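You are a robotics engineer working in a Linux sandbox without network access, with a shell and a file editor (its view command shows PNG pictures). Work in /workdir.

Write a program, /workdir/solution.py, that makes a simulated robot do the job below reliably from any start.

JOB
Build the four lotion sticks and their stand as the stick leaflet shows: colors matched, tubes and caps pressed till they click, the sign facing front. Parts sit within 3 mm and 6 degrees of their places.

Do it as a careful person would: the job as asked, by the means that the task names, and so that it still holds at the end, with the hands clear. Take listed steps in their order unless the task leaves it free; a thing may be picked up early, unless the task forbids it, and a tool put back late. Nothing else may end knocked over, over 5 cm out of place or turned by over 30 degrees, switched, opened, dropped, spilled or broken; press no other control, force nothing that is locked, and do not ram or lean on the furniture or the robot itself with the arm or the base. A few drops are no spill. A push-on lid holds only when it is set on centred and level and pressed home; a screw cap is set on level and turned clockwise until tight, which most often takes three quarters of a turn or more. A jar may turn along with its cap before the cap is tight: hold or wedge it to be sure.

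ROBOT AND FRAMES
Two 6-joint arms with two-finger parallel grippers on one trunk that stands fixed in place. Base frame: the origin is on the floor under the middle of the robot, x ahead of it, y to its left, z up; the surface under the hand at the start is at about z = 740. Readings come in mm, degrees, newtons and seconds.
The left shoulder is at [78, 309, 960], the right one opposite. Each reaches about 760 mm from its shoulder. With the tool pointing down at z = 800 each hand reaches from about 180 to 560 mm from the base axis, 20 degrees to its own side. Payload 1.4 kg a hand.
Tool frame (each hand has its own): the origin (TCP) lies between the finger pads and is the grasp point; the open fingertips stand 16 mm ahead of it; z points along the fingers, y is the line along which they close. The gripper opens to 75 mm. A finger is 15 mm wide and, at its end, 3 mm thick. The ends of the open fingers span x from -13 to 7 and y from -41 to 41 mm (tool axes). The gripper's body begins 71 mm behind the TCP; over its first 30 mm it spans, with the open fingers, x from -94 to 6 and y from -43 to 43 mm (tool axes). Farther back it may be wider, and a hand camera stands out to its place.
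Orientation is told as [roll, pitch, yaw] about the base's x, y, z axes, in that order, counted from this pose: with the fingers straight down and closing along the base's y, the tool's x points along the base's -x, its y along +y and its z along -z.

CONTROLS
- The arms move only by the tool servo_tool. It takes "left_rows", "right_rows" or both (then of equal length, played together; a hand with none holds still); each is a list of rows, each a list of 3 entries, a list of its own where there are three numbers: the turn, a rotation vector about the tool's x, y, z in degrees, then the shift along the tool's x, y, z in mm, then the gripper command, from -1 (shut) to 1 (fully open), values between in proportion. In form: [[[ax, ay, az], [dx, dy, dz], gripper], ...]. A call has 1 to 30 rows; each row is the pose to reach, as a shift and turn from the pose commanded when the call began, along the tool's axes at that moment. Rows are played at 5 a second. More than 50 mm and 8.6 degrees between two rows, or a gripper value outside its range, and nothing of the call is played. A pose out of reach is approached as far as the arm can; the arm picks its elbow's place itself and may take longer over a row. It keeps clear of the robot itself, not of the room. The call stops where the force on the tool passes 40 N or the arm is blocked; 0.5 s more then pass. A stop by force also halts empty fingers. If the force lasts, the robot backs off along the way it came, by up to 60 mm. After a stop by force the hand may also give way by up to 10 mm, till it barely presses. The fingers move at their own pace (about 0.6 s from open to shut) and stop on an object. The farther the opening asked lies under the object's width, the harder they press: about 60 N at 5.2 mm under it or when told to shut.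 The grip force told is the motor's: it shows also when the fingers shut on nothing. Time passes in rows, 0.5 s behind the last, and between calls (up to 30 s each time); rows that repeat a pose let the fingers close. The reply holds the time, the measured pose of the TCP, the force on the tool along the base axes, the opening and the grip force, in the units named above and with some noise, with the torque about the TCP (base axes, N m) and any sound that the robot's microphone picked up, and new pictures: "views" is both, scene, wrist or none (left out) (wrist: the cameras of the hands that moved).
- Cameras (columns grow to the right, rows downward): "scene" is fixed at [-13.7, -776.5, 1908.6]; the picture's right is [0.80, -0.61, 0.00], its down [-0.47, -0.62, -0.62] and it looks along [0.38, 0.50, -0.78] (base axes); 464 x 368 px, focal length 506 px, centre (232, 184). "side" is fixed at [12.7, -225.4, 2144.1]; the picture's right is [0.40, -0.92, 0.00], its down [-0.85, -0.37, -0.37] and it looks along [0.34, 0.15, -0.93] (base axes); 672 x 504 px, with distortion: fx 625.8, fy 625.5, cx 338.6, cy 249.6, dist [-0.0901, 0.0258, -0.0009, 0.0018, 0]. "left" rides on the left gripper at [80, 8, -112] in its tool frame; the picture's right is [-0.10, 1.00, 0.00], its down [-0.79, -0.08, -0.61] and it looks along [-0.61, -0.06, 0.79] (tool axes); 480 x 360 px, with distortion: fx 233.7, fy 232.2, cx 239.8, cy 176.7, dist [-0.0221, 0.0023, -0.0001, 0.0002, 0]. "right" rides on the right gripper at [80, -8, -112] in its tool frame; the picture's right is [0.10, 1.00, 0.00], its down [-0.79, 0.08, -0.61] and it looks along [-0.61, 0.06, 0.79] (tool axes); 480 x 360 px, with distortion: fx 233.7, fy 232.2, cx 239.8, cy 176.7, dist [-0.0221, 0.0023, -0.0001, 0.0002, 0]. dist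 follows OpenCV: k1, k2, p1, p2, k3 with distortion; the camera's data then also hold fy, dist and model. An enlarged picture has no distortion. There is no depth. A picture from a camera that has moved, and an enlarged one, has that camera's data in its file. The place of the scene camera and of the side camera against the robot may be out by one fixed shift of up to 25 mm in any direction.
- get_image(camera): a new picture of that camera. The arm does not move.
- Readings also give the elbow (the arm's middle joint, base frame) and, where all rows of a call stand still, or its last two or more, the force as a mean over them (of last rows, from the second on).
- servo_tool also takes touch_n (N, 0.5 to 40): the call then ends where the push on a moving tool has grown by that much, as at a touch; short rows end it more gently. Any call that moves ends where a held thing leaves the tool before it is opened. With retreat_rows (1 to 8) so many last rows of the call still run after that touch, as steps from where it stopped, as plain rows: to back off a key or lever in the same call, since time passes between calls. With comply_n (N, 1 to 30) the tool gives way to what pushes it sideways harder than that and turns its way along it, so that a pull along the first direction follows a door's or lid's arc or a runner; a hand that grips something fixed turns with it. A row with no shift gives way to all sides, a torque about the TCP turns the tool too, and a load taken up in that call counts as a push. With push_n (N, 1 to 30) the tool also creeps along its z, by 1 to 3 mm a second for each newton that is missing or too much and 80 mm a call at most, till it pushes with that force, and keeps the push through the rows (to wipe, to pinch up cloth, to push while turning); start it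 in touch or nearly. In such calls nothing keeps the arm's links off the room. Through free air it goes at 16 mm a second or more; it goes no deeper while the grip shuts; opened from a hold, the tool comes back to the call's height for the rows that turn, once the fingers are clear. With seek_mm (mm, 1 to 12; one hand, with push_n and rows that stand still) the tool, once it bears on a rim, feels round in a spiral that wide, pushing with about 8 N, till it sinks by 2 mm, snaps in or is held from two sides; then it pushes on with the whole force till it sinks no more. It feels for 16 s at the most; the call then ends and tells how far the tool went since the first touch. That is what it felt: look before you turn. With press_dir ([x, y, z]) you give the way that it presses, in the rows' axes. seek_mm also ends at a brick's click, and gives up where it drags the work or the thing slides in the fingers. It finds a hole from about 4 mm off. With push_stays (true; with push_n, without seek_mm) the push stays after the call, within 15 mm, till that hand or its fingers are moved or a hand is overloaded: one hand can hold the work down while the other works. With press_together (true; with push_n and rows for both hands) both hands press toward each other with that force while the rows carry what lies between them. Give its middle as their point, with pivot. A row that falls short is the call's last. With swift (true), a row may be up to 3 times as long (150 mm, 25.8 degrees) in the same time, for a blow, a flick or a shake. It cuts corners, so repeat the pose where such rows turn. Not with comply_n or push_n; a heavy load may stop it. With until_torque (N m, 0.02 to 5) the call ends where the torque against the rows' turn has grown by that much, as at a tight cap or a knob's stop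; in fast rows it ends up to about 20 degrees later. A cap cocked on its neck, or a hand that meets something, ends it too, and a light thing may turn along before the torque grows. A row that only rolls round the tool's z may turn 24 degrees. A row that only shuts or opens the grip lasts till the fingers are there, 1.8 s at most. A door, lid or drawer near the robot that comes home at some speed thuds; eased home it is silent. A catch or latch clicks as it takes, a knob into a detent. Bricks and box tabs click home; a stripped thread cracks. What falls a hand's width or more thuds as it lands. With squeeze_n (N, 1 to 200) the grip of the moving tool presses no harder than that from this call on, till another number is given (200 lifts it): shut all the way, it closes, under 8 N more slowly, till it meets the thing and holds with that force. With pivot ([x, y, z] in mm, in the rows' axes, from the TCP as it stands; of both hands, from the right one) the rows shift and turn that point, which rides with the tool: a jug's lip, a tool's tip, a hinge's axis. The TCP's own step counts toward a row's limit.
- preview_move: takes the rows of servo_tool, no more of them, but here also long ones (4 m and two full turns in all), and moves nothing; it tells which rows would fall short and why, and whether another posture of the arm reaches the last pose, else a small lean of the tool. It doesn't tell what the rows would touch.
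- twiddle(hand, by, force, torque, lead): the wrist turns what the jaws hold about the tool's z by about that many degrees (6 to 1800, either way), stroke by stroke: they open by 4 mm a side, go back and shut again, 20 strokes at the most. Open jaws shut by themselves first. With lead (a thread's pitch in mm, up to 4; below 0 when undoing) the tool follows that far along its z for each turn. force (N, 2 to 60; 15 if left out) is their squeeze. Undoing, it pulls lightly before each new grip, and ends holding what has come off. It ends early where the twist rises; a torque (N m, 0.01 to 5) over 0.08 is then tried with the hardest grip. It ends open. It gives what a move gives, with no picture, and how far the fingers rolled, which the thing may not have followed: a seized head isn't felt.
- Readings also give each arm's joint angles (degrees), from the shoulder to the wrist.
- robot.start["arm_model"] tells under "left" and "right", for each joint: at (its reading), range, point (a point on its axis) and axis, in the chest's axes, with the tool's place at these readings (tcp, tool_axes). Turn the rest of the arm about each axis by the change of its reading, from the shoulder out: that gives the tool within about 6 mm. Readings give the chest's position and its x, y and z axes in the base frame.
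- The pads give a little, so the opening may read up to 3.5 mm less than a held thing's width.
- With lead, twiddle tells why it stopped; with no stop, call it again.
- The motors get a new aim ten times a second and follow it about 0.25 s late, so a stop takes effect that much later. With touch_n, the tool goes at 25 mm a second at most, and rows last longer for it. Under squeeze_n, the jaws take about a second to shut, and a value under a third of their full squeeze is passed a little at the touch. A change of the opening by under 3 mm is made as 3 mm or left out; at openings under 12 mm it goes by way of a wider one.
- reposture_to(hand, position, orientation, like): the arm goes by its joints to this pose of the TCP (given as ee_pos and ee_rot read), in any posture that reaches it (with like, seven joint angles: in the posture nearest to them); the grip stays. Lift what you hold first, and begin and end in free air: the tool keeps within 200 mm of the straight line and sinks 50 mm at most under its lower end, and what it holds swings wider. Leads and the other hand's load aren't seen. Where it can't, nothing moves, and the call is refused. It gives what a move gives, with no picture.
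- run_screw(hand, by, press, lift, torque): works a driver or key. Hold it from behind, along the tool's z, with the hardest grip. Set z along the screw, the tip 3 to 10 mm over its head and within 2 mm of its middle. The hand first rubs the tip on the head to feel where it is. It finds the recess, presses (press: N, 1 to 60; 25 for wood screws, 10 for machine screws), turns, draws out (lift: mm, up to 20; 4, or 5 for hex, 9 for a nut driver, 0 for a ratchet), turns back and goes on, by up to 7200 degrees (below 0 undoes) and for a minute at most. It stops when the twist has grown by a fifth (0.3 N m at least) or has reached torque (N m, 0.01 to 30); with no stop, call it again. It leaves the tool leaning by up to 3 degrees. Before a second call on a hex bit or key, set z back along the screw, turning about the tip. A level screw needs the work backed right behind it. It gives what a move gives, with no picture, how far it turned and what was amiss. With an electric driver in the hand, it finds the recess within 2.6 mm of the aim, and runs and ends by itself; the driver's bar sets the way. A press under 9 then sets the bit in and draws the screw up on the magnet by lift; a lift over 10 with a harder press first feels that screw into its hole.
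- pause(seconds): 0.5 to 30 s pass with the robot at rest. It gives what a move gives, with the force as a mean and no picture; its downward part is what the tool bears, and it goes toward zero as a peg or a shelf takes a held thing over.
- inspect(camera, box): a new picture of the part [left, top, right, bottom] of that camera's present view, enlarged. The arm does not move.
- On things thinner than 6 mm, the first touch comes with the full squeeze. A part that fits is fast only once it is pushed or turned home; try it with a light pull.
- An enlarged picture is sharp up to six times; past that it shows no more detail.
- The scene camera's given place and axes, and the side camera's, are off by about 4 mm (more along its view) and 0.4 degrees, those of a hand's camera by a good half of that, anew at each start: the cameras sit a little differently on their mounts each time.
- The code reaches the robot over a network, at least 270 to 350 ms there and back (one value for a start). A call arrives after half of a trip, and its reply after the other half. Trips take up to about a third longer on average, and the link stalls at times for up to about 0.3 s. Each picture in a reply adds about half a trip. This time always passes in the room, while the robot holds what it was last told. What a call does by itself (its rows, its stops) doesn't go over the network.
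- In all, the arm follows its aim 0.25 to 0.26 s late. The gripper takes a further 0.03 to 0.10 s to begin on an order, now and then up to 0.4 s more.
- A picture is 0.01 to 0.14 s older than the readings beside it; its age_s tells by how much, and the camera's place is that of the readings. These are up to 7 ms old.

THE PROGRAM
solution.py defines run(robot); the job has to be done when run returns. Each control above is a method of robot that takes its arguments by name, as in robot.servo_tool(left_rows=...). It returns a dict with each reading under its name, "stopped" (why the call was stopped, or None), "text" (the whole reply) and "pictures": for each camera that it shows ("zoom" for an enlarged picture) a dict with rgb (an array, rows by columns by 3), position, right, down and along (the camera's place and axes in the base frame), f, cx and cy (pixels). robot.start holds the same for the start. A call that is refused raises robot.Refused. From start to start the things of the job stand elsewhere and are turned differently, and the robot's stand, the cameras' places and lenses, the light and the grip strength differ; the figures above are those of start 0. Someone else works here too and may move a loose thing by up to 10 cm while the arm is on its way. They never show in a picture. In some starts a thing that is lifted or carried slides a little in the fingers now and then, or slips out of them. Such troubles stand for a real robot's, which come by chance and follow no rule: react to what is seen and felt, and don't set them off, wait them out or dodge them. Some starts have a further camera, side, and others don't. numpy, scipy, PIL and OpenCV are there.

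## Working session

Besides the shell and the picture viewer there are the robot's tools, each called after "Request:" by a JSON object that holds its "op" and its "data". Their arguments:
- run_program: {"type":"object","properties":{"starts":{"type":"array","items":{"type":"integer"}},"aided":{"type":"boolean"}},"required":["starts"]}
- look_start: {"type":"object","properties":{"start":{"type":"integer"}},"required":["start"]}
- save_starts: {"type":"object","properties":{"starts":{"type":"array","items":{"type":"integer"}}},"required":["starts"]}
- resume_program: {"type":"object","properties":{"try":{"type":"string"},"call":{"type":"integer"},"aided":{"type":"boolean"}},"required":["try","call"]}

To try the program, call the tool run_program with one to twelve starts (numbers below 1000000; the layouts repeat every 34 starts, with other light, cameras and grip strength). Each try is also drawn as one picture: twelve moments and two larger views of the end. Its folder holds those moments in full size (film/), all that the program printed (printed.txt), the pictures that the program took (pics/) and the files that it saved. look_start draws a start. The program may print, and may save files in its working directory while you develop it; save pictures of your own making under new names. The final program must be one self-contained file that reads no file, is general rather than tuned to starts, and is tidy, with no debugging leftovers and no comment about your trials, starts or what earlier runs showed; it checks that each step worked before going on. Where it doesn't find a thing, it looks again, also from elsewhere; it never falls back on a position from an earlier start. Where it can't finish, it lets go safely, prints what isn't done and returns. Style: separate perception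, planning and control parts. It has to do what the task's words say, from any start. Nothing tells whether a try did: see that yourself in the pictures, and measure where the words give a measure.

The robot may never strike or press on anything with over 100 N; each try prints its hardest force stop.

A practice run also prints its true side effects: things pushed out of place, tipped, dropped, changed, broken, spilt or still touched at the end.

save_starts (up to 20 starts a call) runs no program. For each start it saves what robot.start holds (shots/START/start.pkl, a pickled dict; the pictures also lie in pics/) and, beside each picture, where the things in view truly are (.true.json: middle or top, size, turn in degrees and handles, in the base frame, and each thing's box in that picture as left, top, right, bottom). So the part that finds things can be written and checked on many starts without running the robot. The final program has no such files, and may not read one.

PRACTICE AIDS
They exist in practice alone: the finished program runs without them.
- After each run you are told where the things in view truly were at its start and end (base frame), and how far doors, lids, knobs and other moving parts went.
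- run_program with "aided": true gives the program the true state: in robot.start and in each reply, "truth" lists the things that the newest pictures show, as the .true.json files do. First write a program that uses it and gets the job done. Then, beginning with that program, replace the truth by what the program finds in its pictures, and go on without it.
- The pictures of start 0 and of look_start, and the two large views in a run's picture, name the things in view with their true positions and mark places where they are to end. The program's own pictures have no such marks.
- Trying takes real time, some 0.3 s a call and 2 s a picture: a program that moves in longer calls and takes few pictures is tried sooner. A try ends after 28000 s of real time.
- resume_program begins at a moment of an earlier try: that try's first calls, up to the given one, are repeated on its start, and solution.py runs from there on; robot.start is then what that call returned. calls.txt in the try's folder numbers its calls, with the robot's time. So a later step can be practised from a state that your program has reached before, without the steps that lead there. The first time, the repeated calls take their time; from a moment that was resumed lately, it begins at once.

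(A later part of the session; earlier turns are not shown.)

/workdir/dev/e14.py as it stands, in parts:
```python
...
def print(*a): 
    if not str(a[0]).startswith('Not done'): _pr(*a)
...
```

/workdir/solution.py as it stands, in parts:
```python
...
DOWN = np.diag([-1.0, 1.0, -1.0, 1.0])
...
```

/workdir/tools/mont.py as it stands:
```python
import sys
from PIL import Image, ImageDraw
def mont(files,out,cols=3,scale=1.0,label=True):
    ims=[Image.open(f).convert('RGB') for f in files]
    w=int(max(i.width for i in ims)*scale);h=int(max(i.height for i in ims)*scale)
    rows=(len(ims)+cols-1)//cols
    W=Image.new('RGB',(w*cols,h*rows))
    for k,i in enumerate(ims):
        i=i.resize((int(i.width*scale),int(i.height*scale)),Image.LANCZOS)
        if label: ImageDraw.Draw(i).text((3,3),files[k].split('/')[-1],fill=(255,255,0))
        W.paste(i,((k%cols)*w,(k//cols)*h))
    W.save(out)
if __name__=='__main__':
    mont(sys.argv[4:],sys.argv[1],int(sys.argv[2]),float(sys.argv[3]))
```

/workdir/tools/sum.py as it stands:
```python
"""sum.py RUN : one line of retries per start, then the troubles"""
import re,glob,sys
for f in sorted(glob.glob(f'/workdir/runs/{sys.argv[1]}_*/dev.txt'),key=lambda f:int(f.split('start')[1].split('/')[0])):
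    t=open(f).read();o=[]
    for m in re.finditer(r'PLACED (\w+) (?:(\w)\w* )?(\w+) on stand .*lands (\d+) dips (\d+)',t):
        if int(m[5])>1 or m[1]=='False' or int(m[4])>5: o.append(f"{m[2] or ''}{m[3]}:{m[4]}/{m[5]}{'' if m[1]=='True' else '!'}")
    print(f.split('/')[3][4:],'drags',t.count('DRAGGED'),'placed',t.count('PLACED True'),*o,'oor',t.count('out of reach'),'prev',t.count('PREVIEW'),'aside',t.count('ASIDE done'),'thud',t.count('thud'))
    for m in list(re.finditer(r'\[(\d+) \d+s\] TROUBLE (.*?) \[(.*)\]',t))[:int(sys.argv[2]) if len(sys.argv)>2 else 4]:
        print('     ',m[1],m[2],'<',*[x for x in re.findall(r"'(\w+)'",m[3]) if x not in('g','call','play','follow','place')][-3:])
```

Request:
{"op": "run_program", "data": {"starts": [40,43,45,46,49,50]}}

```text
start 40: the program ran to its end; ended at 1255 s after 848 calls; force stops 0; side effects: none; picture: runs/038_start40/film.png
truly, at the start (base frame, mm): counter stand middle [488.0, -65.0, 755.0], turned -85.0 degrees; purple twist dial middle [490.0, 216.0, 772.0], turned -85.0 degrees; purple balm refill middle [564.0, -514.0, 774.0], turned -82.0 degrees; green twist dial middle [478.0, 348.0, 772.0], turned -85.0 degrees; green balm refill middle [547.0, -383.0, 774.0], turned -82.0 degrees; orange twist dial middle [496.0, 151.0, 772.0], turned -85.0 degrees; orange balm refill middle [555.0, -449.0, 774.0], turned -82.0 degrees; blue twist dial middle [484.0, 282.0, 772.0], turned -85.0 degrees; blue balm refill middle [538.0, -318.0, 774.0], turned -82.0 degrees; slotted post middle [652.0, 315.0, 820.0], turned -85.0 degrees; slotted post middle [661.0, 215.0, 820.0], turned -85.0 degrees; wooden sign middle [645.0, -403.0, 775.0], turned -82.0 degrees; purple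 tube middle [559.0, 289.0, 771.0], turned -85.0 degrees; purple cap middle [463.0, -328.0, 760.0], turned -82.0 degrees; green tube middle [571.0, 158.0, 771.0], turned -85.0 degrees; green cap middle [481.0, -459.0, 760.0], turned -82.0 degrees
truly, at the end (base frame, mm): counter stand middle [299.0, -18.0, 755.0], turned -90.0 degrees; purple twist dial middle [287.0, 69.0, 790.0], turned -143.0 degrees; purple balm refill middle [288.0, 70.0, 817.0], turned 4.0 degrees; green twist dial middle [287.0, 12.0, 790.0], turned -143.0 degrees; green balm refill middle [287.0, 12.0, 817.0], turned -5.0 degrees; orange twist dial middle [288.0, -46.0, 790.0], turned -128.0 degrees; orange balm refill middle [288.0, -46.0, 817.0], turned -20.0 degrees; blue twist dial middle [289.0, -105.0, 790.0], turned -148.0 degrees; blue balm refill middle [288.0, -105.0, 817.0], turned -37.0 degrees; slotted post middle [335.0, -118.0, 826.0], turned 91.0 degrees; slotted post middle [333.0, 83.0, 826.0], turned -90.0 degrees; wooden sign middle [334.0, -17.0, 881.0], turned -89.0 degrees; purple tube middle [287.0, 69.0, 807.0], turned -88.0 degrees; purple cap middle [287.0, 69.0, 838.0], turned -21.0 degrees; green tube middle [287.0, 12.0, 807.0], turned -89.0 degrees; green cap middle [287.0, 12.0, 838.0], turned -7.0 degrees
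the purple dial isn't where it was
All parts are in place.
848 calls 1254s cpu 193

start 43: the program ran to its end; ended at 1310 s after 899 calls; force stops 0; side effects: none; picture: runs/038_start43/film.png
truly, at the start (base frame, mm): counter stand middle [512.0, 11.0, 755.0], turned -94.0 degrees; purple twist dial middle [436.0, 331.0, 772.0], turned -101.0 degrees; purple balm refill middle [538.0, -393.0, 774.0], turned -93.0 degrees; green twist dial middle [462.0, 460.0, 772.0], turned -101.0 degrees; green balm refill middle [544.0, -261.0, 774.0], turned -93.0 degrees; orange twist dial middle [422.0, 266.0, 772.0], turned -101.0 degrees; orange balm refill middle [541.0, -327.0, 774.0], turned -93.0 degrees; blue twist dial middle [449.0, 396.0, 772.0], turned -101.0 degrees; blue balm refill middle [547.0, -195.0, 774.0], turned -93.0 degrees; slotted post middle [619.0, 379.0, 820.0], turned -101.0 degrees; slotted post middle [599.0, 281.0, 820.0], turned -101.0 degrees; wooden sign middle [637.0, -298.0, 775.0], turned -93.0 degrees; purple tube middle [522.0, 381.0, 771.0], turned -101.0 degrees; purple cap middle [472.0, -192.0, 760.0], turned -93.0 degrees; green tube middle [496.0, 252.0, 771.0], turned -101.0 degrees; green cap middle [466.0, -323.0, 760.0], turned -93.0 degrees
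truly, at the end (base frame, mm): counter stand middle [304.0, -7.0, 755.0], turned -90.0 degrees; purple twist dial middle [293.0, 81.0, 790.0], turned -146.0 degrees; purple balm refill middle [293.0, 81.0, 817.0], turned -21.0 degrees; green twist dial middle [293.0, 22.0, 790.0], turned -160.0 degrees; green balm refill middle [293.0, 23.0, 817.0], turned -43.0 degrees; orange twist dial middle [293.0, -36.0, 790.0], turned -163.0 degrees; orange balm refill middle [293.0, -36.0, 817.0], turned -46.0 degrees; blue twist dial middle [293.0, -93.0, 790.0], turned -176.0 degrees; blue balm refill middle [293.0, -93.0, 817.0], turned -60.0 degrees; slotted post middle [339.0, -107.0, 826.0], turned 92.0 degrees; slotted post middle [340.0, 94.0, 826.0], turned -90.0 degrees; wooden sign middle [339.0, -7.0, 881.0], turned -90.0 degrees; purple tube middle [293.0, 81.0, 807.0], turned -89.0 degrees; purple cap middle [293.0, 81.0, 838.0], turned -47.0 degrees; green tube middle [293.0, 22.0, 807.0], turned -91.0 degrees; green cap middle [293.0, 22.0, 838.0], turned -32.0 degrees
All parts are in place.
899 calls 1310s cpu 197

start 45: the program ran to its end; ended at 1288 s after 832 calls; force stops 0; side effects: none; picture: runs/038_start45/film.png
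truly, at the start (base frame, mm): counter stand middle [479.0, -50.0, 755.0], turned -89.0 degrees; purple twist dial middle [474.0, 218.0, 772.0], turned -81.0 degrees; purple balm refill middle [553.0, -527.0, 774.0], turned -95.0 degrees; green twist dial middle [453.0, 348.0, 772.0], turned -81.0 degrees; green balm refill middle [564.0, -395.0, 774.0], turned -95.0 degrees; orange twist dial middle [484.0, 152.0, 772.0], turned -81.0 degrees; orange balm refill middle [558.0, -461.0, 774.0], turned -95.0 degrees; blue twist dial middle [463.0, 283.0, 772.0], turned -81.0 degrees; blue balm refill middle [570.0, -330.0, 774.0], turned -95.0 degrees; slotted post middle [629.0, 326.0, 820.0], turned -81.0 degrees; slotted post middle [644.0, 227.0, 820.0], turned -81.0 degrees; wooden sign middle [656.0, -437.0, 775.0], turned -95.0 degrees; purple tube middle [538.0, 294.0, 771.0], turned -81.0 degrees; purple cap middle [495.0, -323.0, 760.0], turned -95.0 degrees; green tube middle [558.0, 164.0, 771.0], turned -81.0 degrees; green cap middle [484.0, -455.0, 760.0], turned -95.0 degrees
truly, at the end (base frame, mm): counter stand middle [297.0, -22.0, 755.0], turned -90.0 degrees; purple twist dial middle [285.0, 66.0, 790.0], turned -116.0 degrees; purple balm refill middle [286.0, 65.0, 817.0], turned -1.0 degrees; green twist dial middle [285.0, 8.0, 790.0], turned -142.0 degrees; green balm refill middle [285.0, 8.0, 817.0], turned -22.0 degrees; orange twist dial middle [285.0, -51.0, 790.0], turned -127.0 degrees; orange balm refill middle [286.0, -51.0, 817.0], turned -35.0 degrees; blue twist dial middle [284.0, -109.0, 790.0], turned -141.0 degrees; blue balm refill middle [284.0, -109.0, 817.0], turned -50.0 degrees; slotted post middle [331.0,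 -122.0, 826.0], turned 91.0 degrees; slotted post middle [332.0, 78.0, 826.0], turned -90.0 degrees; wooden sign middle [331.0, -21.0, 881.0], turned -90.0 degrees; purple tube middle [285.0, 66.0, 807.0], turned -91.0 degrees; purple cap middle [285.0, 66.0, 838.0], turned -35.0 degrees; green tube middle [285.0, 8.0, 807.0], turned -89.0 degrees; green cap middle [285.0, 8.0, 838.0], turned -20.0 degrees
the blue tube isn't where it was
row 1 steps farther than a row can; nothing moved
All parts are in place.
831 calls 1288s cpu 205

start 46: the program ran to its end; ended at 1310 s after 862 calls; force stops 0; side effects: none; picture: runs/038_start46/film.png
truly, at the start (base frame, mm): counter stand middle [489.0, -90.0, 755.0], turned -86.0 degrees; purple twist dial middle [487.0, 204.0, 772.0], turned -86.0 degrees; purple balm refill middle [515.0, -533.0, 774.0], turned -82.0 degrees; green twist dial middle [477.0, 336.0, 772.0], turned -86.0 degrees; green balm refill middle [497.0, -402.0, 774.0], turned -82.0 degrees; orange twist dial middle [491.0, 138.0, 772.0], turned -86.0 degrees; orange balm refill middle [506.0, -467.0, 774.0], turned -82.0 degrees; blue twist dial middle [482.0, 270.0, 772.0], turned -86.0 degrees; blue balm refill middle [488.0, -337.0, 774.0], turned -82.0 degrees; slotted post middle [650.0, 299.0, 820.0], turned -86.0 degrees; slotted post middle [657.0, 199.0, 820.0], turned -86.0 degrees; wooden sign middle [595.0, -422.0, 775.0], turned -82.0 degrees; purple tube middle [557.0, 275.0, 771.0], turned -86.0 degrees; purple cap middle [414.0, -347.0, 760.0], turned -82.0 degrees; green tube middle [566.0, 143.0, 771.0], turned -86.0 degrees; green cap middle [431.0, -478.0, 760.0], turned -82.0 degrees
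truly, at the end (base frame, mm): counter stand middle [301.0, -15.0, 755.0], turned -90.0 degrees; purple twist dial middle [290.0, 73.0, 790.0], turned -119.0 degrees; purple balm refill middle [290.0, 74.0, 817.0], turned -4.0 degrees; green twist dial middle [290.0, 15.0, 790.0], turned -130.0 degrees; green balm refill middle [290.0, 15.0, 817.0], turned -6.0 degrees; orange twist dial middle [290.0, -43.0, 790.0], turned -130.0 degrees; orange balm refill middle [290.0, -43.0, 817.0], turned -23.0 degrees; blue twist dial middle [289.0, -102.0, 790.0], turned -146.0 degrees; blue balm refill middle [289.0, -101.0, 817.0], turned -35.0 degrees; slotted post middle [336.0, -115.0, 826.0], turned 91.0 degrees; slotted post middle [336.0, 85.0, 826.0], turned -90.0 degrees; wooden sign middle [336.0, -14.0, 881.0], turned -90.0 degrees; purple tube middle [290.0, 73.0, 807.0], turned -92.0 degrees; purple cap middle [290.0, 73.0, 838.0], turned -7.0 degrees; green tube middle [290.0, 15.0, 807.0], turned -90.0 degrees; green cap middle [290.0, 15.0, 838.0], turned 8.0 degrees
the purple refill isn't in the fingers
the blue cap isn't where it was
All parts are in place.
861 calls 1310s cpu 184

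start 49: the program ran to its end; ended at 1928 s after 1242 calls; force stops 0; side effects: none; picture: runs/038_start49/film.png
truly, at the start (base frame, mm): counter stand middle [476.0, -33.0, 755.0], turned -163.0 degrees; purple twist dial middle [425.0, 205.0, 772.0], turned -92.0 degrees; purple balm refill middle [512.0, -532.0, 774.0], turned -84.0 degrees; green twist dial middle [429.0, 337.0, 772.0], turned -92.0 degrees; green balm refill middle [497.0, -401.0, 774.0], turned -84.0 degrees; orange twist dial middle [423.0, 139.0, 772.0], turned -92.0 degrees; orange balm refill middle [505.0, -467.0, 774.0], turned -84.0 degrees; blue twist dial middle [427.0, 271.0, 772.0], turned -92.0 degrees; blue balm refill middle [490.0, -336.0, 774.0], turned -84.0 degrees; slotted post middle [598.0, 283.0, 820.0], turned -92.0 degrees; slotted post middle [595.0, 183.0, 820.0], turned -92.0 degrees; wooden sign middle [595.0, -423.0, 775.0], turned -84.0 degrees; purple tube middle [502.0, 269.0, 771.0], turned -92.0 degrees; purple cap middle [415.0, -344.0, 760.0], turned -84.0 degrees; green tube middle [498.0, 137.0, 771.0], turned -92.0 degrees; green cap middle [430.0, -475.0, 760.0], turned -84.0 degrees
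truly, at the end (base frame, mm): counter stand middle [296.0, -17.0, 755.0], turned -89.0 degrees; purple twist dial middle [284.0, 70.0, 790.0], turned -123.0 degrees; purple balm refill middle [284.0, 69.0, 817.0], turned 4.0 degrees; green twist dial middle [284.0, 12.0, 790.0], turned -138.0 degrees; green balm refill middle [284.0, 12.0, 817.0], turned -14.0 degrees; orange twist dial middle [286.0, -47.0, 790.0], turned -124.0 degrees; orange balm refill middle [285.0, -46.0, 817.0], turned -26.0 degrees; blue twist dial middle [286.0, -104.0, 790.0], turned -149.0 degrees; blue balm refill middle [286.0, -104.0, 817.0], turned -35.0 degrees; slotted post middle [534.0, 277.0, 764.0], turned -88.0 degrees; slotted post middle [330.0, 83.0, 826.0], turned -89.0 degrees; wooden sign middle [595.0, -423.0, 775.0], turned -84.0 degrees; purple tube middle [284.0, 70.0, 807.0], turned -92.0 degrees; purple cap middle [284.0, 70.0, 838.0], turned -8.0 degrees; green tube middle [284.0, 12.0, 807.0], turned -89.0 degrees; green cap middle [284.0, 12.0, 838.0], turned 6.0 degrees
the second post isn't in the fingers
the second post is nowhere to be seen
the second post is nowhere to be seen
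the second post is nowhere to be seen
the second post is nowhere to be seen
the second post is nowhere to be seen
the second post is nowhere to be seen
the second post is nowhere to be seen
the second post is nowhere to be seen
the second post is nowhere to be seen
Not done: second post, sign
1241 calls 1928s cpu 248

start 50: the program ran to its end; ended at 1213 s after 812 calls; force stops 0; side effects: none; picture: runs/038_start50/film.png
truly, at the start (base frame, mm): counter stand middle [504.0, -47.0, 755.0], turned -112.0 degrees; purple twist dial middle [459.0, 260.0, 772.0], turned -92.0 degrees; purple balm refill middle [568.0, -490.0, 774.0], turned -80.0 degrees; green twist dial middle [465.0, 392.0, 772.0], turned -92.0 degrees; green balm refill middle [546.0, -360.0, 774.0], turned -80.0 degrees; orange twist dial middle [457.0, 194.0, 772.0], turned -92.0 degrees; orange balm refill middle [557.0, -425.0, 774.0], turned -80.0 degrees; blue twist dial middle [462.0, 326.0, 772.0], turned -92.0 degrees; blue balm refill middle [535.0, -295.0, 774.0], turned -80.0 degrees; slotted post middle [633.0, 336.0, 820.0], turned -92.0 degrees; slotted post middle [629.0, 236.0, 820.0], turned -92.0 degrees; wooden sign middle [645.0, -377.0, 775.0], turned -80.0 degrees; purple tube middle [537.0, 323.0, 771.0], turned -92.0 degrees; purple cap middle [461.0, -307.0, 760.0], turned -80.0 degrees; green tube middle [532.0, 191.0, 771.0], turned -92.0 degrees; green cap middle [483.0, -437.0, 760.0], turned -80.0 degrees
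truly, at the end (base frame, mm): counter stand middle [295.0, -10.0, 755.0], turned -90.0 degrees; purple twist dial middle [283.0, 78.0, 790.0], turned -138.0 degrees; purple balm refill middle [284.0, 78.0, 817.0], turned 1.0 degrees; green twist dial middle [284.0, 20.0, 790.0], turned -169.0 degrees; green balm refill middle [283.0, 20.0, 817.0], turned -2.0 degrees; orange twist dial middle [284.0, -39.0, 790.0], turned -149.0 degrees; orange balm refill middle [284.0, -38.0, 817.0], turned -20.0 degrees; blue twist dial middle [284.0, -97.0, 790.0], turned -151.0 degrees; blue balm refill middle [283.0, -97.0, 817.0], turned -33.0 degrees; slotted post middle [330.0, -110.0, 826.0], turned 92.0 degrees; slotted post middle [329.0, 91.0, 826.0], turned -90.0 degrees; wooden sign middle [329.0, -9.0, 881.0], turned -90.0 degrees; purple tube middle [283.0, 78.0, 807.0], turned -90.0 degrees; purple cap middle [283.0, 78.0, 838.0], turned -19.0 degrees; green tube middle [284.0, 20.0, 807.0], turned -92.0 degrees; green cap middle [284.0, 20.0, 838.0], turned -4.0 degrees
the orange dial isn't where it was
All parts are in place.
812 calls 1213s cpu 188
```

```bash
cd /workdir && python3 tools/sum.py 038 2; for s in 46 49; do n=$(grep -n "isn't in the fingers" runs/038_start$s/dev.txt | head -1 | cut -d: -f1); sed -n "$((n-16)),$((n+6))p" runs/038_start$s/dev.txt | grep -v "fit[0-9]" | cut -c1-260; echo; done
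```

```text
start40 drags 1 placed 19 pcap:3/2 spost:4/1! oor 1 prev 0 aside 0 thud 0
      72 the purple dial isn't where it was < assemble take approach
start43 drags 1 placed 19 orefill:3/2 pcap:5/3 fpost:6/1 spost:5/2! spost:6/2 oor 0 prev 0 aside 0 thud 0
start45 drags 1 placed 19 spost:2/1! oor 0 prev 0 aside 0 thud 0
      279 the blue tube isn't where it was < assemble take approach
      726 row 1 steps farther than a row can; nothing moved < aim land _answer
start46 drags 1 placed 19 spost:3/1! oor 0 prev 0 aside 0 thud 0
      342 the purple refill isn't in the fingers < assemble take line
      610 the blue cap isn't where it was < assemble take approach
start49 drags 1 placed 17 pcap:5/2 oor 0 prev 0 aside 0 thud 0
      676 the second post isn't in the fingers < assemble take line
      744 the second post is nowhere to be seen < locate
start50 drags 1 placed 19 spost:2/1! oor 0 prev 0 aside 0 thud 0
      133 the orange dial isn't where it was < assemble take approach
[328 490s] PLACED True blue tube on stand [ 88.3 -11.8  39.1] lean 1.6 yaw -0.0 lands 4 dips 1 cpu 60
[328 490s] SAVED blue_tube after call 328
[328 490s] ===== purple refill right tilt 15 headings -30 60
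[330 496s]   L n=14 [ 30.4 464.8 145.8] err [-2.7 -1.1  0.9] at [ 287.9  348.4 1003.4] F [2.3 1.  1.1] w 40.6 0.0 
[332 499s]   R n=9 [ 208.6 -185.2 -153.9] err [-3.9  4.4 -0.7] at [ 495.7 -528.7  842.2] F [-6.9  2.9 -0.3] w 44.5 0.0 
[334 501s]   R n=3 [  7.1  -8.5 -25.1] err [-0.2 -2.   2. ] at [ 504.  -538.1  822.3] F [-5.6  2.2  0.2] w 44.5 0.1 
[336 503s]   R n=2 [  3.3  -1.8 -17.1] err [ 0.3  0.6 -0.6] at [ 508.  -537.7  804.4] F [-7.   3.1  0.2] w 44.5 0.1 
[337 504s]   R n=1 [ 1.1 -1.4 -5.1] err [ 1.  -0.5  0.4] at [ 510.1 -539.6  799.5] F [-2.5  0.9  0.9] w 44.5 0.0 
[338 505s]   R n=1 [-1.   0.6 -0.3] err [ 1.1 -1.   0.1] at [ 510.2 -540.   799.3] F [-6.2  4.   1.4] w 44.5 0.0 
[339 506s]   R n=1 [-1.1  1.  -0.1] err [-1.2  0.7 -1.9] at [ 507.9 -538.3  797.4] F [-3.6  2.7 -1. ] w 44.5 0.0 
[340 507s]   R n=1 [ 1.2 -0.7  1.9] err [ 1.6 -1.5  2.8] at [ 510.7 -540.6  801.9] F [-4.   2.5 -0.4] w 44.5 0.0 
[341 508s]   R n=1 [-1.6  1.5 -2.7] err [-0.7  1.2 -1.3] at [ 508.4 -537.9  798. ] F [ 2.9 -1.1  0.2] w 44.5 0.0 
[342 511s]   R n=2 [0. 0. 0.] squeeze_n=12 err [ 0.3 -0.3 -0.5] at [ 508.7 -538.2  797.5] F [ 0.5 -0.3  0.5] w 22.1 8.3 
[342 511s] TROUBLE the purple refill isn't in the fingers ['place', 'g', 'assemble', 'g', 'take', 'line', 'follow', 'play', 'call', 'call']
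[343 516s]   R n=2 [0. 0. 0.] squeeze_n=200 err [0.6 0.1 0.6] at [ 508.8 -538.7  835.4] F [-0.4 -0.3  0. ] w 15.0 0.0 
[344 518s]   R n=9 [-0.1  0.1 70. ] err [ 1.9 -0.9  1.7] at [ 510.6 -539.9  906.5] F [-6.4  2.7 -1.4] w 15.0 0.0 
[344 518s] SAVED recover344 after call 344
[344 518s] LOCATE purple refill [[   1.    -0.     0.   512. ]
 [   0.     1.     0.  -541.2]
 [  -0.    -0.     1.   781.7]

[662 970s] slot first post True 0
[662 970s] PLACED True first post on stand [-99.5  35.3  10.1] lean 0.1 yaw -0.3 lands 1 dips 1 cpu 122
[662 970s] SAVED first_post after call 662
[662 970s] ===== second post left tilt 22 headings -2 -90
[664 976s]   R n=14 [ -10.7 -274.    74.1] err [1.8 0.2 2.5] at [ 291.8 -350.  1002.1] F [-2.1  0.6 -2.5] w 74.7 0.1 
[666 980s]   L n=12 [273.9 198.2  -1. ] err [-0.2  6.9  3.7] at [580.2 291.2 916.6] F [-1.1  0.4  0.7] w 38.5 0.2 
[668 982s]   L n=3 [  6.9  -7.6 -24.5] err [ 0.4 -0.8 -0.3] at [588.4 282.4 891.7] F [-5.5  1.  -1.1] w 38.5 0.2 
[670 984s]   L n=2 [  6.2  -0.6 -14.8] err [-0.8 -1.6 -1.5] at [593.4 281.3 875.7] F [ 6.6 -0.9  0.1] w 38.5 0.0 
[671 985s]   L n=1 [ 3.   1.6 -4. ] err [ 1.2 -2.2  1.9] at [597.6 280.6 873.6] F [-8.8  1.4 -1. ] w 38.5 0.1 
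[672 986s]   L n=1 [-1.2  2.2 -1.9] err [-1.2 -0.2 -3.7] at [595.2 282.6 867.9] F [6.  0.2 0.4] w 38.5 0.1 
[673 987s]   L n=1 [1.3 0.2 3.7] err [2.2 0.1 3.9] at [598.7 282.9 875.6] F [-1.7 -0.6 -0.3] w 38.5 0.0 
[674 988s]   L n=1 [-2.2 -0.  -3.9] err [ 0.1  0.1 -1.3] at [596.6 283.  870.4] F [-7.9  0.1 -1.1] w 38.5 0.1 
[675 989s]   L n=1 [-0.1 -0.1  1.3] err [ 1.  -0.7  1. ] at [597.5 282.2 872.7] F [-6.3  0.6 -1.5] w 38.5 0.1 
[676 992s]   L n=2 [0. 0. 0.] squeeze_n=12 err [-0.6  0.4  0.2] at [596.9 282.6 872.8] F [-5.9  0.2 -0.5] w 15.9 7.7 
[676 992s] TROUBLE the second post isn't in the fingers ['place', 'g', 'assemble', 'g', 'take', 'line', 'follow', 'play', 'call', 'call']
[677 996s]   L n=2 [0. 0. 0.] squeeze_n=200 err [-0.7  0.2 -1.7] at [596.2 282.5 911.4] F [ 5.4 -0.3 -0.2] w 15.2 0.0 
[678 999s]   L n=10 [-39.8   1.2  70.1] err [ 1.6  0.1 -2.8] at [557.8 283.9 978.6] F [ 1.1 -0.2 -1.8] w 15.2 0.0 
[678 999s] SAVED recover678 after call 678
[678 999s] LOCATE second post [[ -0.    1.   -0.  600.7]
 [ -1.   -0.   -0.  282.7]
 [ -0.    0.    1.  785.3]
```

View /workdir/runs/038_start49/film.png

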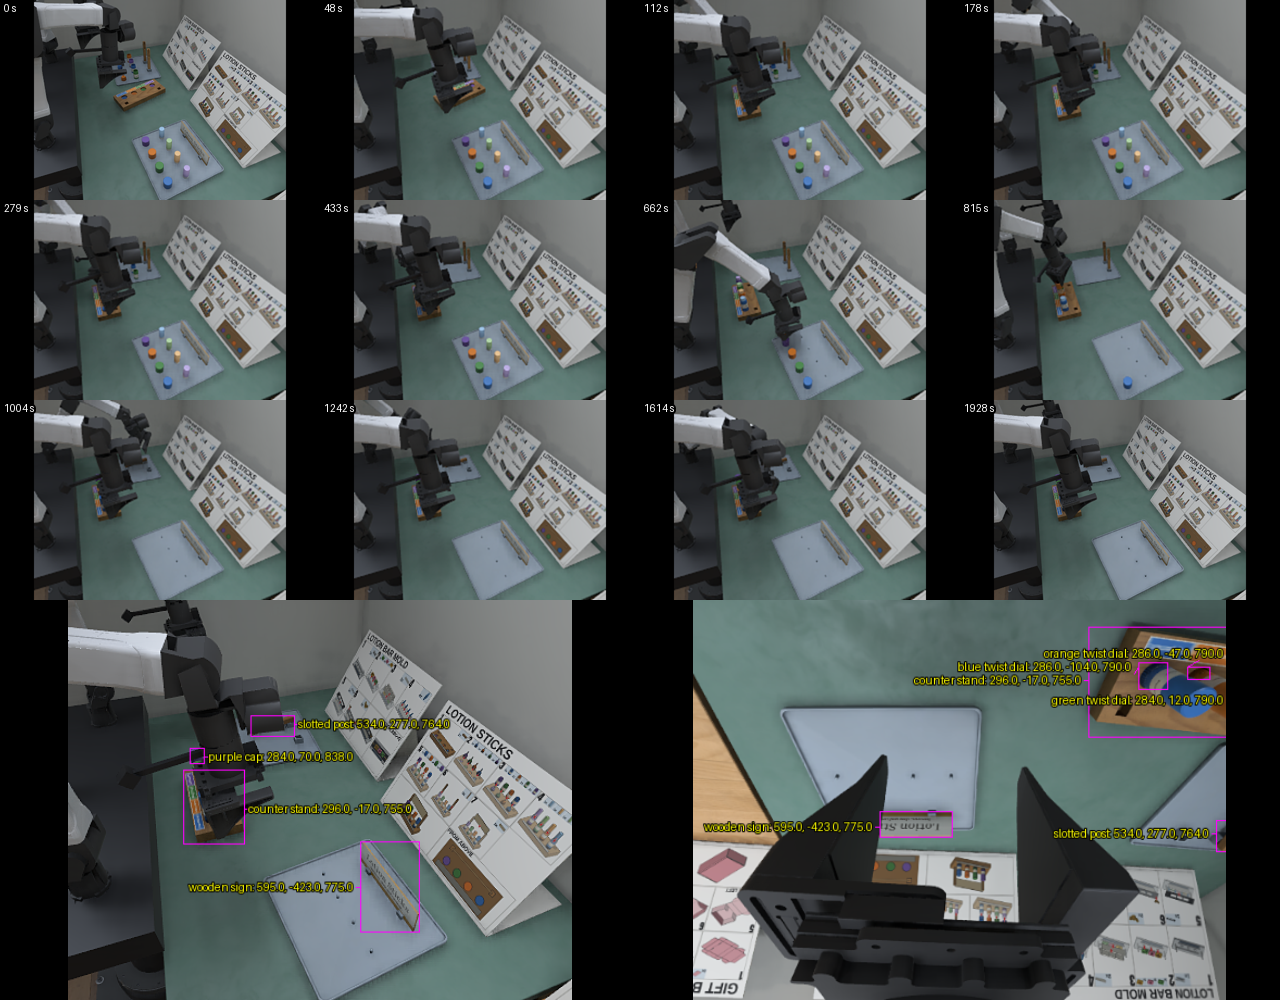

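```bash
cd /workdir && sed -n 674,680p runs/038_start49/calls.txt; sed -n 341,346p runs/038_start46/calls.txt; grep -B12 "isn't in the fingers" runs/023_start1/dev.txt | grep -v "fit[0-9]" | cut -c1-200 | tail -4; grep -A6 "isn't in the fingers" runs/023_start1/dev.txt | grep -v "fit[0-9]" | cut -c1-200; grep -E "^\[(34[4-9]|35[0-9]) " runs/038_start46/dev.txt | cut -c1-200 | head -20; grep -h "squeeze_n=12" runs/038_start4[69]/dev.txt | sed -E 's/.*w //' | tr '\n' ';'
cat > /tmp/e21.py <<'E'

def run(robot):
    s=robot.start
    print({k:s[k] for k in s if k.startswith('left_') and 'joint' not in k})
    R=Rotation.from_euler("xyz", s["left_ee_rot"], degrees=True).as_matrix()@DOWN[:3,:3]
    up=R[2]
    r=robot.servo_tool(left_rows=[[[0,0,0],(up*h).tolist(),-1] for h in (6.7,13.3,20,26.7,33.3,40,40)],views='both')
    print(r['text'][:1200])
    r=robot.pause(seconds=2);print([l for l in r['text'].splitlines() if 'heard' in l])
    robot.get_image(camera='left')
E
cat src/[0-9]*.py /tmp/e21.py > solution.py
```

```text
674 988.2 s servo_tool
675 989.2 s servo_tool
676 991.9 s servo_tool
677 994.5 s servo_tool
678 996.4 s servo_tool
679 999.2 s servo_tool
680 999.6 s get_image
341 508.3 s servo_tool
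342 511.0 s servo_tool
343 514.0 s servo_tool
344 515.6 s servo_tool
345 518.3 s servo_tool
346 518.7 s get_image
[527 855s]   R n=2 [  3.5   4.2 -17.7] err [ 1.5 -0.1  1.3] at [276.7 -93.8 855.7] F [-0.4  0.8  2.7] w 45.6 0.0 
[528 856s]   R n=1 [-0.4  1.2 -7. ] err [-0.7 -0.   0.3] at [275.6 -92.6 848.9] F [-0.1  0.1  1.7] w 45.6 0.1 
[529 859s]   R n=2 [0. 0. 0.] squeeze_n=12 err [ 0.4  0.2 -0.5] at [276.  -92.4 848.4] F [ 1.5 -0.1 -0.4] w 26.5 11.8 
[529 859s] TROUBLE the blue refill isn't in the fingers ['g', 'place', 'g', 'take', 'line', 'follow', 'play', 'call', 'call']
[529 859s] TROUBLE the blue refill isn't in the fingers ['g', 'place', 'g', 'take', 'line', 'follow', 'play', 'call', 'call']
[530 862s]   L n=2 [0. 0. 0.] squeeze_n=200 err [0. 0. 0.] at [ 286.   350.2 1002.1] F [ 0.1 -0.8  0.6] w 74.9 0.1 
[531 864s]   R n=2 [0. 0. 0.] squeeze_n=200 err [0. 0. 0.] at [275.1 -92.2 878.5] F [ 0.  -0.4 -0.1] w 19.9 0.0 
[532 866s]   R n=8 [ 0.  0. 70.] err [ 1.1 -0.7 -1.6] at [276.3 -92.9 946.6] F [ 0.6  0.3 -1.7] w 19.9 0.2 
[532 866s] SAVED recover532 after call 532
[533 869s]   R n=8 [  12.2 -256.1   53.8] err [ 3.1  1.8 -1.8] at [ 293.2 -348.2  997.8] F [-0.1 -0.5 -1.7] w 19.9 0.0 
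[533 869s] END
[344 518s]   R n=9 [-0.1  0.1 70. ] err [ 1.9 -0.9  1.7] at [ 510.6 -539.9  906.5] F [-6.4  2.7 -1.4] w 15.0 0.0 
[344 518s] SAVED recover344 after call 344
[344 518s] LOCATE purple refill [[   1.    -0.     0.   512. ]
[345 518s]   fit201 Sta:0.00 oRef:0.70 Sig:0.92 (3) seen 0.00 [ 0.6 -0.6  0.4  0.   0.2  0.1] [ 0.  0. -0.  0.  0.  0.]
[346 518s]   fit202 pRef:0.81 (1) seen 1.00 [-0.1 -0.2  1.1  0.1 -0.  -0. ] [ 0.9 -1.1 -0.2 -0.1  0.   0. ]
[346 518s]   fit203 pRef:0.81 (1) seen 1.00 [-0.1 -0.2  1.1  0.1 -0.  -0. ] [ 0.9 -0.3 -0.2 -0.1  0.   0. ]
[346 518s] find purple refill True [ 512.1 -539.9  745. ] 0
[346 518s] ===== purple refill right tilt 15 headings -30 60
[348 522s]   R n=3 [-11.5   7.5 -65. ] err [-2.2  1.6 -3.5] at [ 496.6 -531.   838.5] F [ 6.1 -3.4  0.5] w 45.1 0.0 
[349 522s]   fit204 pRef:0.70 (1) seen 1.00 [-0.6 -0.3 -0.3  0.1 -0.1 -0. ] [ 0.6  0.2 -0.  -0.1  0.2  0. ]
[350 524s]   R n=3 [  8.6  -3.9 -17.8] err [-1.  -1.   3.7] at [ 503.8 -536.1  824.1] F [-5.7  2.7  0.7] w 45.1 0.0 
[351 524s]   fit205 pRef:0.69 (1) seen 1.00 [ 0.7  0.5  0.6  0.  -0.1 -0. ] [-0.1 -0.1 -0.1 -0.   0.1 -0. ]
[352 526s]   R n=2 [  3.8  -1.6 -19.8] err [0.9 0.2 1.6] at [ 509.  -537.   806.5] F [-6.7  3.3  2.1] w 45.1 0.1 
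[353 527s]   R n=1 [ 0.6 -1.  -7.3] err [ 1.7 -0.3  0.4] at [ 511.3 -538.3  799.6] F [-6.2  3.4 -0.3] w 45.1 0.1 
[354 528s]   R n=1 [-1.7  0.3 -0.3] err [-1.7  0.2 -2.7] at [ 507.9 -537.8  796.6] F [ 4.  -2.5 -1.4] w 45.1 0.1 
[355 529s]   R n=1 [ 1.7 -0.2  2.7] err [-1.4 -0.2 -1.9] at [ 508.2 -538.2  797.4] F [-0.5  0.  -1.7] w 45.1 0.0 
[356 530s]   R n=1 [1.4 0.2 1.9] err [ 2.2 -0.   2.3] at [ 511.7 -538.   801.4] F [-2.2  0.9  0.1] w 45.1 0.1 
[357 531s]   R n=1 [-2.2  0.1 -2.3] err [-0.9 -0.1 -1.4] at [ 508.6 -538.   797.8] F [-4.7  2.4 -0.6] w 45.1 0.1 
[358 534s]   R n=2 [0. 0. 0.] squeeze_n=12 err [ 0.4 -0.3  1.6] at [ 509.  -538.3  799.4] F [-4.1  1.6  0.6] w 21.8 13.8 
[359 536s]   R n=6 [-0.1  0.1 40. ] err [ 0.   1.6 -2.6] at [ 509.  -536.8  836.7] F [-2.4  1.5 -3. ] w 21.8 8.7 
5.1 15.1 ;5.1 10.9 ;5.4 12.4 ;5.1 11.0 ;29.1 14.8 ;29.4 14.6 ;29.4 8.1 ;29.1 14.7 ;22.1 8.3 ;21.8 13.8 ;21.8 12.7 ;22.1 7.4 ;21.8 13.8 ;31.4 14.7 ;31.4 15.0 ;31.4 14.9 ;31.4 8.2 ;15.7 9.0 ;15.7 14.8 ;15.7 8.8 ;4.5 12.2 ;5.2 12.0 ;5.2 11.6 ;5.2 12.4 ;5.2 12.1 ;29.6 8.7 ;29.6 8.4 ;29.6 8.5 ;28.9 14.7 ;21.8 9.5 ;21.8 14.8 ;22.2 8.0 ;21.8 14.0 ;31.4 10.2 ;31.1 15.0 ;31.4 8.8 ;31.1 15.3 ;15.5 10.8 ;15.9 7.7 ;
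```

Request:
{"op": "resume_program", "data": {"try": "runs/038_start49", "call": 676}}

```text
start 49: the program ran to its end; ended at 998 s after 3 calls; force stops 0; side effects: stick post0 is still touched; picture: runs/039_start49/film.png
truly, at the start (base frame, mm): counter stand middle [476.0, -33.0, 755.0], turned -163.0 degrees; purple twist dial middle [425.0, 205.0, 772.0], turned -92.0 degrees; purple balm refill middle [512.0, -532.0, 774.0], turned -84.0 degrees; green twist dial middle [429.0, 337.0, 772.0], turned -92.0 degrees; green balm refill middle [497.0, -401.0, 774.0], turned -84.0 degrees; orange twist dial middle [423.0, 139.0, 772.0], turned -92.0 degrees; orange balm refill middle [505.0, -467.0, 774.0], turned -84.0 degrees; blue twist dial middle [427.0, 271.0, 772.0], turned -92.0 degrees; blue balm refill middle [490.0, -336.0, 774.0], turned -84.0 degrees; slotted post middle [598.0, 283.0, 820.0], turned -92.0 degrees; slotted post middle [595.0, 183.0, 820.0], turned -92.0 degrees; wooden sign middle [595.0, -423.0, 775.0], turned -84.0 degrees; purple tube middle [502.0, 269.0, 771.0], turned -92.0 degrees; purple cap middle [415.0, -344.0, 760.0], turned -84.0 degrees; green tube middle [498.0, 137.0, 771.0], turned -92.0 degrees; green cap middle [430.0, -475.0, 760.0], turned -84.0 degrees
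truly, at the end (base frame, mm): counter stand middle [296.0, -17.0, 755.0], turned -89.0 degrees; purple twist dial middle [284.0, 70.0, 790.0], turned -123.0 degrees; purple balm refill middle [284.0, 69.0, 817.0], turned 4.0 degrees; green balm refill middle [284.0, 12.0, 817.0], turned -14.0 degrees; orange twist dial middle [286.0, -47.0, 790.0], turned -124.0 degrees; orange balm refill middle [285.0, -46.0, 817.0], turned -26.0 degrees; blue twist dial middle [286.0, -104.0, 790.0], turned -149.0 degrees; blue balm refill middle [286.0, -104.0, 817.0], turned -35.0 degrees; slotted post middle [591.0, 282.0, 846.0], turned -93.0 degrees; slotted post middle [330.0, 83.0, 826.0], turned -89.0 degrees; wooden sign middle [595.0, -423.0, 775.0], turned -84.0 degrees; purple tube middle [284.0, 70.0, 807.0], turned -92.0 degrees; purple cap middle [284.0, 70.0, 838.0], turned -8.0 degrees; green tube middle [284.0, 12.0, 807.0], turned -89.0 degrees; green cap middle [284.0, 12.0, 838.0], turned 6.0 degrees; orange tube middle [286.0, -47.0, 807.0], turned -94.0 degrees
{'left_ee_pos': [597.3, 281.1, 867.6], 'left_ee_rot': [2.1, -20.6, -2.7], 'left_ft_force': [-6.2, 0.2, 0.5], 'left_mean force': [-3.47, -0.02, -0.37], 'left_wrist_torque': [0.01, 0.02, 0.02], 'left_gripper_width': 15.9, 'left_finger_force': 7.3, 'left_elbow': [302.1, 288.9, 1101.9]}
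t: 994.1
left_ee_pos: [597.2, 281.4, 906.6]
left_ee_rot: [2.1, -20.7, -2.7]
left_ft_force: [0.6, 0.1, 1.1]
left_wrist_torque: [-0.02, -0.01, -0.01]
left_gripper_width: 14.4
left_finger_force: 10.6
left_joint angles: [2.6, 59.2, 0.0, 32.7, 67.3, 92.0, -0.1]
left_elbow: [306.2, 289.1, 1095.1]
right_ee_pos: [299.1, -356.8, 1007.2]
right_ee_rot: [-2.7, -12.2, 4.1]
right_ft_force: [-0.4, 0.4, 0.0]
right_wrist_torque: [0.01, -0.03, 0.04]
right_gripper_width: 74.7
right_finger_force: 0.2
right_joint angles: [-11.2, -7.7, 0.0, 104.7, 70.5, 89.4, -14.9]
right_elbow: [45.2, -296.9, 1222.1]
left joints allow a turn about the tool's z of: [120.0, -120.0]
chest position: [-0.0, 0.1, 960.0]
chest axes: [[1.0, 0.0, 0.0], [0.0, 1.0, 0.0], [0.0, 0.0, 1.0]]
[]
```

```bash
cd /workdir && ls runs/039_start49/pics runs/039_start49/film; python3 tools/mont.py /tmp/m.png 3 1 $(ls runs/039_start49/pics/*.png | tail -3) $(ls runs/038_start49/pics/*.png | awk -F/ '{print}' | grep -E "/(0)?(66[6-9]|67[0-9]|68[0-3])_" | head -6); ls runs/038_start49/pics | sed -n '300,330p' | tr '\n' ' '
```

```text
runs/039_start49/film:
00_0s.png
01_38s.png
02_71s.png
03_125s.png
04_178s.png
05_251s.png
06_347s.png
07_482s.png
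08_629s.png
09_773s.png
10_904s.png
11_998s.png

runs/039_start49/pics:
735_left.json
735_left.png
735_scene.json
735_scene.png
737_left.json
737_left.png
1279_right.png 1280_zoom.json 1280_zoom.png 1281_zoom.json 1281_zoom.png 1284_right.json 1284_right.png 1289_left.json 1289_left.png 1293_left.json 1293_left.png 1298_right.json 1298_right.png 1301_right.json 1301_right.png 1306_left.json 1306_left.png 1307_zoom.json 1307_zoom.png 1308_zoom.json 1308_zoom.png 1309_zoom.json 1309_zoom.png 130_zoom.json 130_zoom.png 134_zoom.json 134_zoom.png 135_zoom.json 135_zoom.png 137_zoom.json 137_zoom.png 
```

```bash
cd /workdir && ls runs/038_start49/pics/*.png | sed 's/.*\///' | sort -n | awk -F_ '$1>715 && $1<760' | tr '\n' ' '; P=runs/038_start49/pics; python3 tools/mont.py /tmp/m.png 3 1 runs/039_start49/pics/735_left.png runs/039_start49/pics/737_left.png runs/039_start49/pics/735_scene.png $(ls $P/*.png | sed 's/.*\///' | sort -n | awk -F_ -v p=$P '$1>724 && $1<760{print p"/"$0}' | head -6)
```

```text
717_zoom.png 718_zoom.png 719_zoom.png 724_zoom.png 726_zoom.png 737_left.png 738_zoom.png 742_left.png 745_left.png 746_zoom.png 747_zoom.png 748_zoom.png 753_right.png 754_zoom.png 755_zoom.png 756_zoom.png 
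```

View /tmp/m.png

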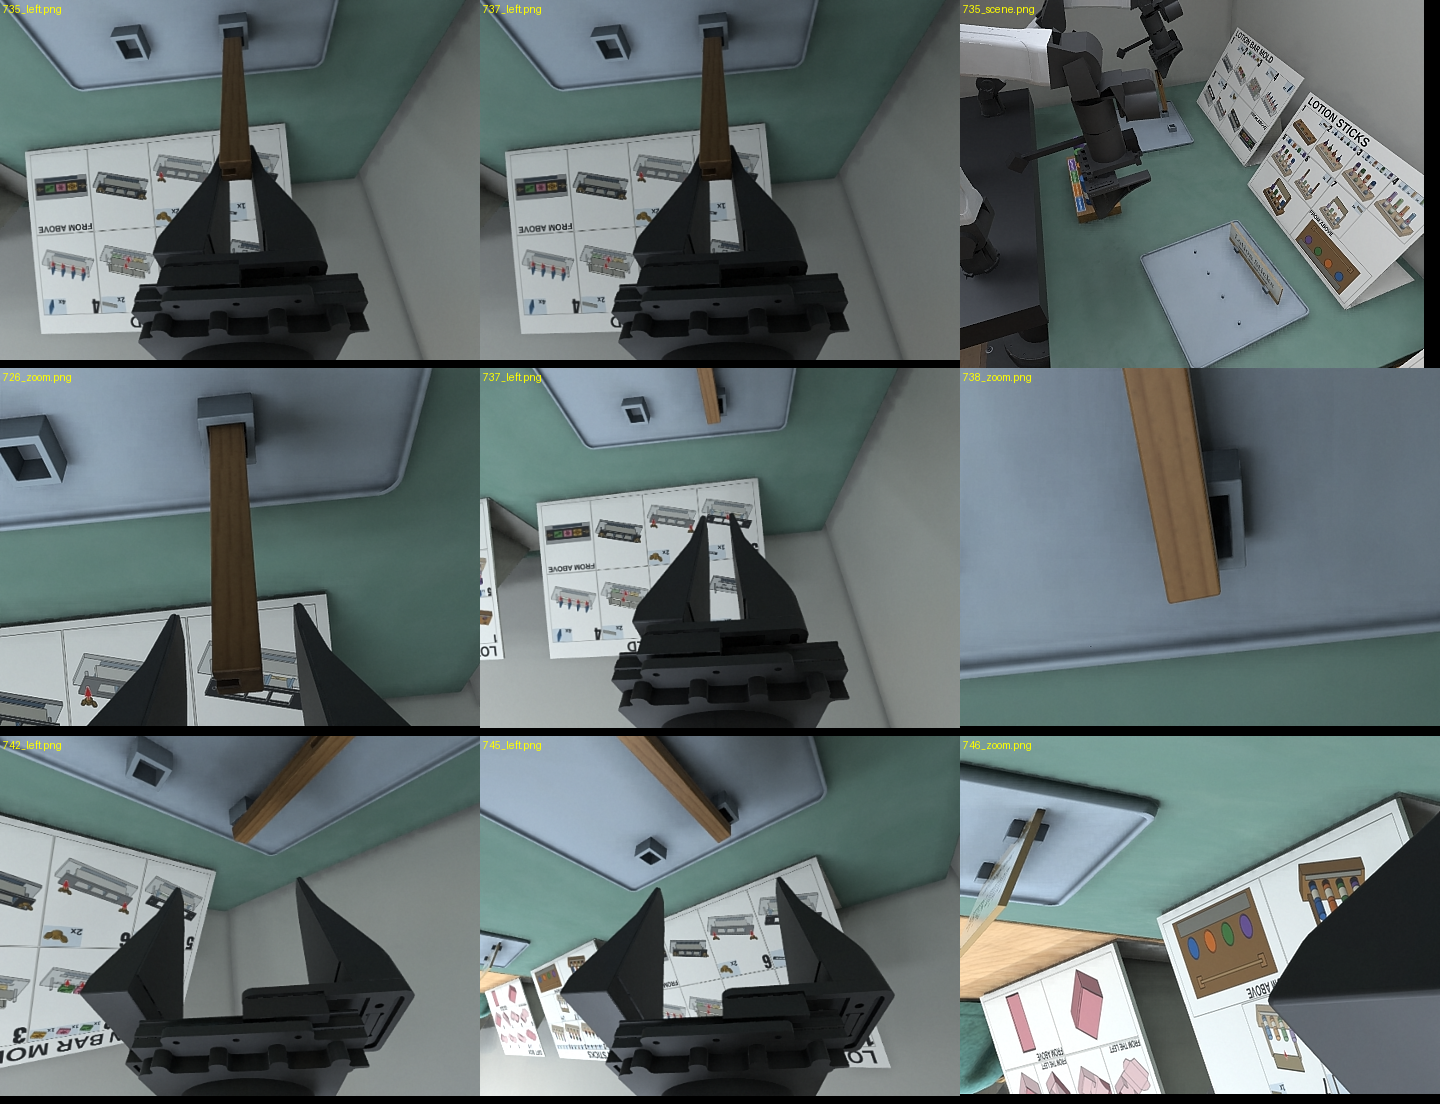

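```bash
cd /workdir && cat > /tmp/e21.py <<'E'

def run(robot):
    s=robot.start
    R=Rotation.from_euler("xyz", s["left_ee_rot"], degrees=True).as_matrix()@DOWN[:3,:3]
    up=R[2]
    if SQ: robot.servo_tool(left_rows=[[[0,0,0],[0,0,0],-1]]*2,squeeze_n=SQ)
    for k in range(8):
        r=robot.servo_tool(left_rows=[[[0,0,0],(up*7).tolist(),-1]])
        print(r['left_ee_pos'],r['left_ft_force'],r['left_gripper_width'],r['left_finger_force'],r['stopped'])
        robot.inspect(camera='left',box=[120,0,400,210])
E
(cat src/[0-9]*.py /tmp/e21.py; echo "SQ=40") > solution.py
```

```text
(no output)
```

Request:
{"op": "resume_program", "data": {"try": "runs/038_start49", "call": 676}}

```text
start 49: the program ran to its end; ended at 1006 s after 17 calls; force stops 0; side effects: stick post0 is still touched; picture: runs/040_start49/film.png
truly, at the start (base frame, mm): counter stand middle [476.0, -33.0, 755.0], turned -163.0 degrees; purple twist dial middle [425.0, 205.0, 772.0], turned -92.0 degrees; purple balm refill middle [512.0, -532.0, 774.0], turned -84.0 degrees; green twist dial middle [429.0, 337.0, 772.0], turned -92.0 degrees; green balm refill middle [497.0, -401.0, 774.0], turned -84.0 degrees; orange twist dial middle [423.0, 139.0, 772.0], turned -92.0 degrees; orange balm refill middle [505.0, -467.0, 774.0], turned -84.0 degrees; blue twist dial middle [427.0, 271.0, 772.0], turned -92.0 degrees; blue balm refill middle [490.0, -336.0, 774.0], turned -84.0 degrees; slotted post middle [598.0, 283.0, 820.0], turned -92.0 degrees; slotted post middle [595.0, 183.0, 820.0], turned -92.0 degrees; wooden sign middle [595.0, -423.0, 775.0], turned -84.0 degrees; purple tube middle [502.0, 269.0, 771.0], turned -92.0 degrees; purple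 cap middle [415.0, -344.0, 760.0], turned -84.0 degrees; green tube middle [498.0, 137.0, 771.0], turned -92.0 degrees; green cap middle [430.0, -475.0, 760.0], turned -84.0 degrees
truly, at the end (base frame, mm): counter stand middle [296.0, -17.0, 755.0], turned -89.0 degrees; purple twist dial middle [284.0, 70.0, 790.0], turned -123.0 degrees; green twist dial middle [284.0, 12.0, 790.0], turned -138.0 degrees; orange twist dial middle [286.0, -47.0, 790.0], turned -124.0 degrees; blue twist dial middle [286.0, -104.0, 790.0], turned -149.0 degrees; slotted post middle [602.0, 282.0, 877.0], turned -91.0 degrees; slotted post middle [330.0, 83.0, 826.0], turned -89.0 degrees; wooden sign middle [595.0, -423.0, 775.0], turned -84.0 degrees; purple tube middle [284.0, 70.0, 807.0], turned -92.0 degrees; purple cap middle [284.0, 70.0, 838.0], turned -8.0 degrees; green tube middle [284.0, 12.0, 807.0], turned -89.0 degrees; green cap middle [284.0, 12.0, 838.0], turned 6.0 degrees; orange tube middle [286.0, -47.0, 807.0], turned -94.0 degrees; orange cap middle [286.0, -47.0, 838.0], turned -24.0 degrees; blue tube middle [286.0, -104.0, 807.0], turned -88.0 degrees; blue cap middle [286.0, -104.0, 838.0], turned -9.0 degrees
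[597.1, 282.3, 871.4] [-6.6, -0.2, -1.0] 15.5 31.7 None
[597.5, 281.7, 879.8] [-5.3, -0.1, -1.4] 15.5 31.9 None
[597.9, 281.1, 888.1] [-6.0, -0.1, -1.2] 15.5 32.1 None
[597.3, 281.8, 894.3] [-5.2, -0.2, -1.4] 15.5 32.3 None
[597.6, 281.3, 903.0] [-10.9, 1.3, -2.3] 15.5 32.5 None
[597.9, 281.4, 909.6] [-3.9, -0.2, -0.3] 15.5 32.7 None
[596.9, 282.0, 916.7] [-6.7, 0.2, -0.8] 15.5 32.5 None
[597.9, 283.0, 923.6] [-3.9, -0.3, 0.1] 15.5 31.8 None
```

```bash
cd /workdir && (cat src/[0-9]*.py /tmp/e21.py; echo "SQ=0") > solution.py
```

```text
(no output)
```

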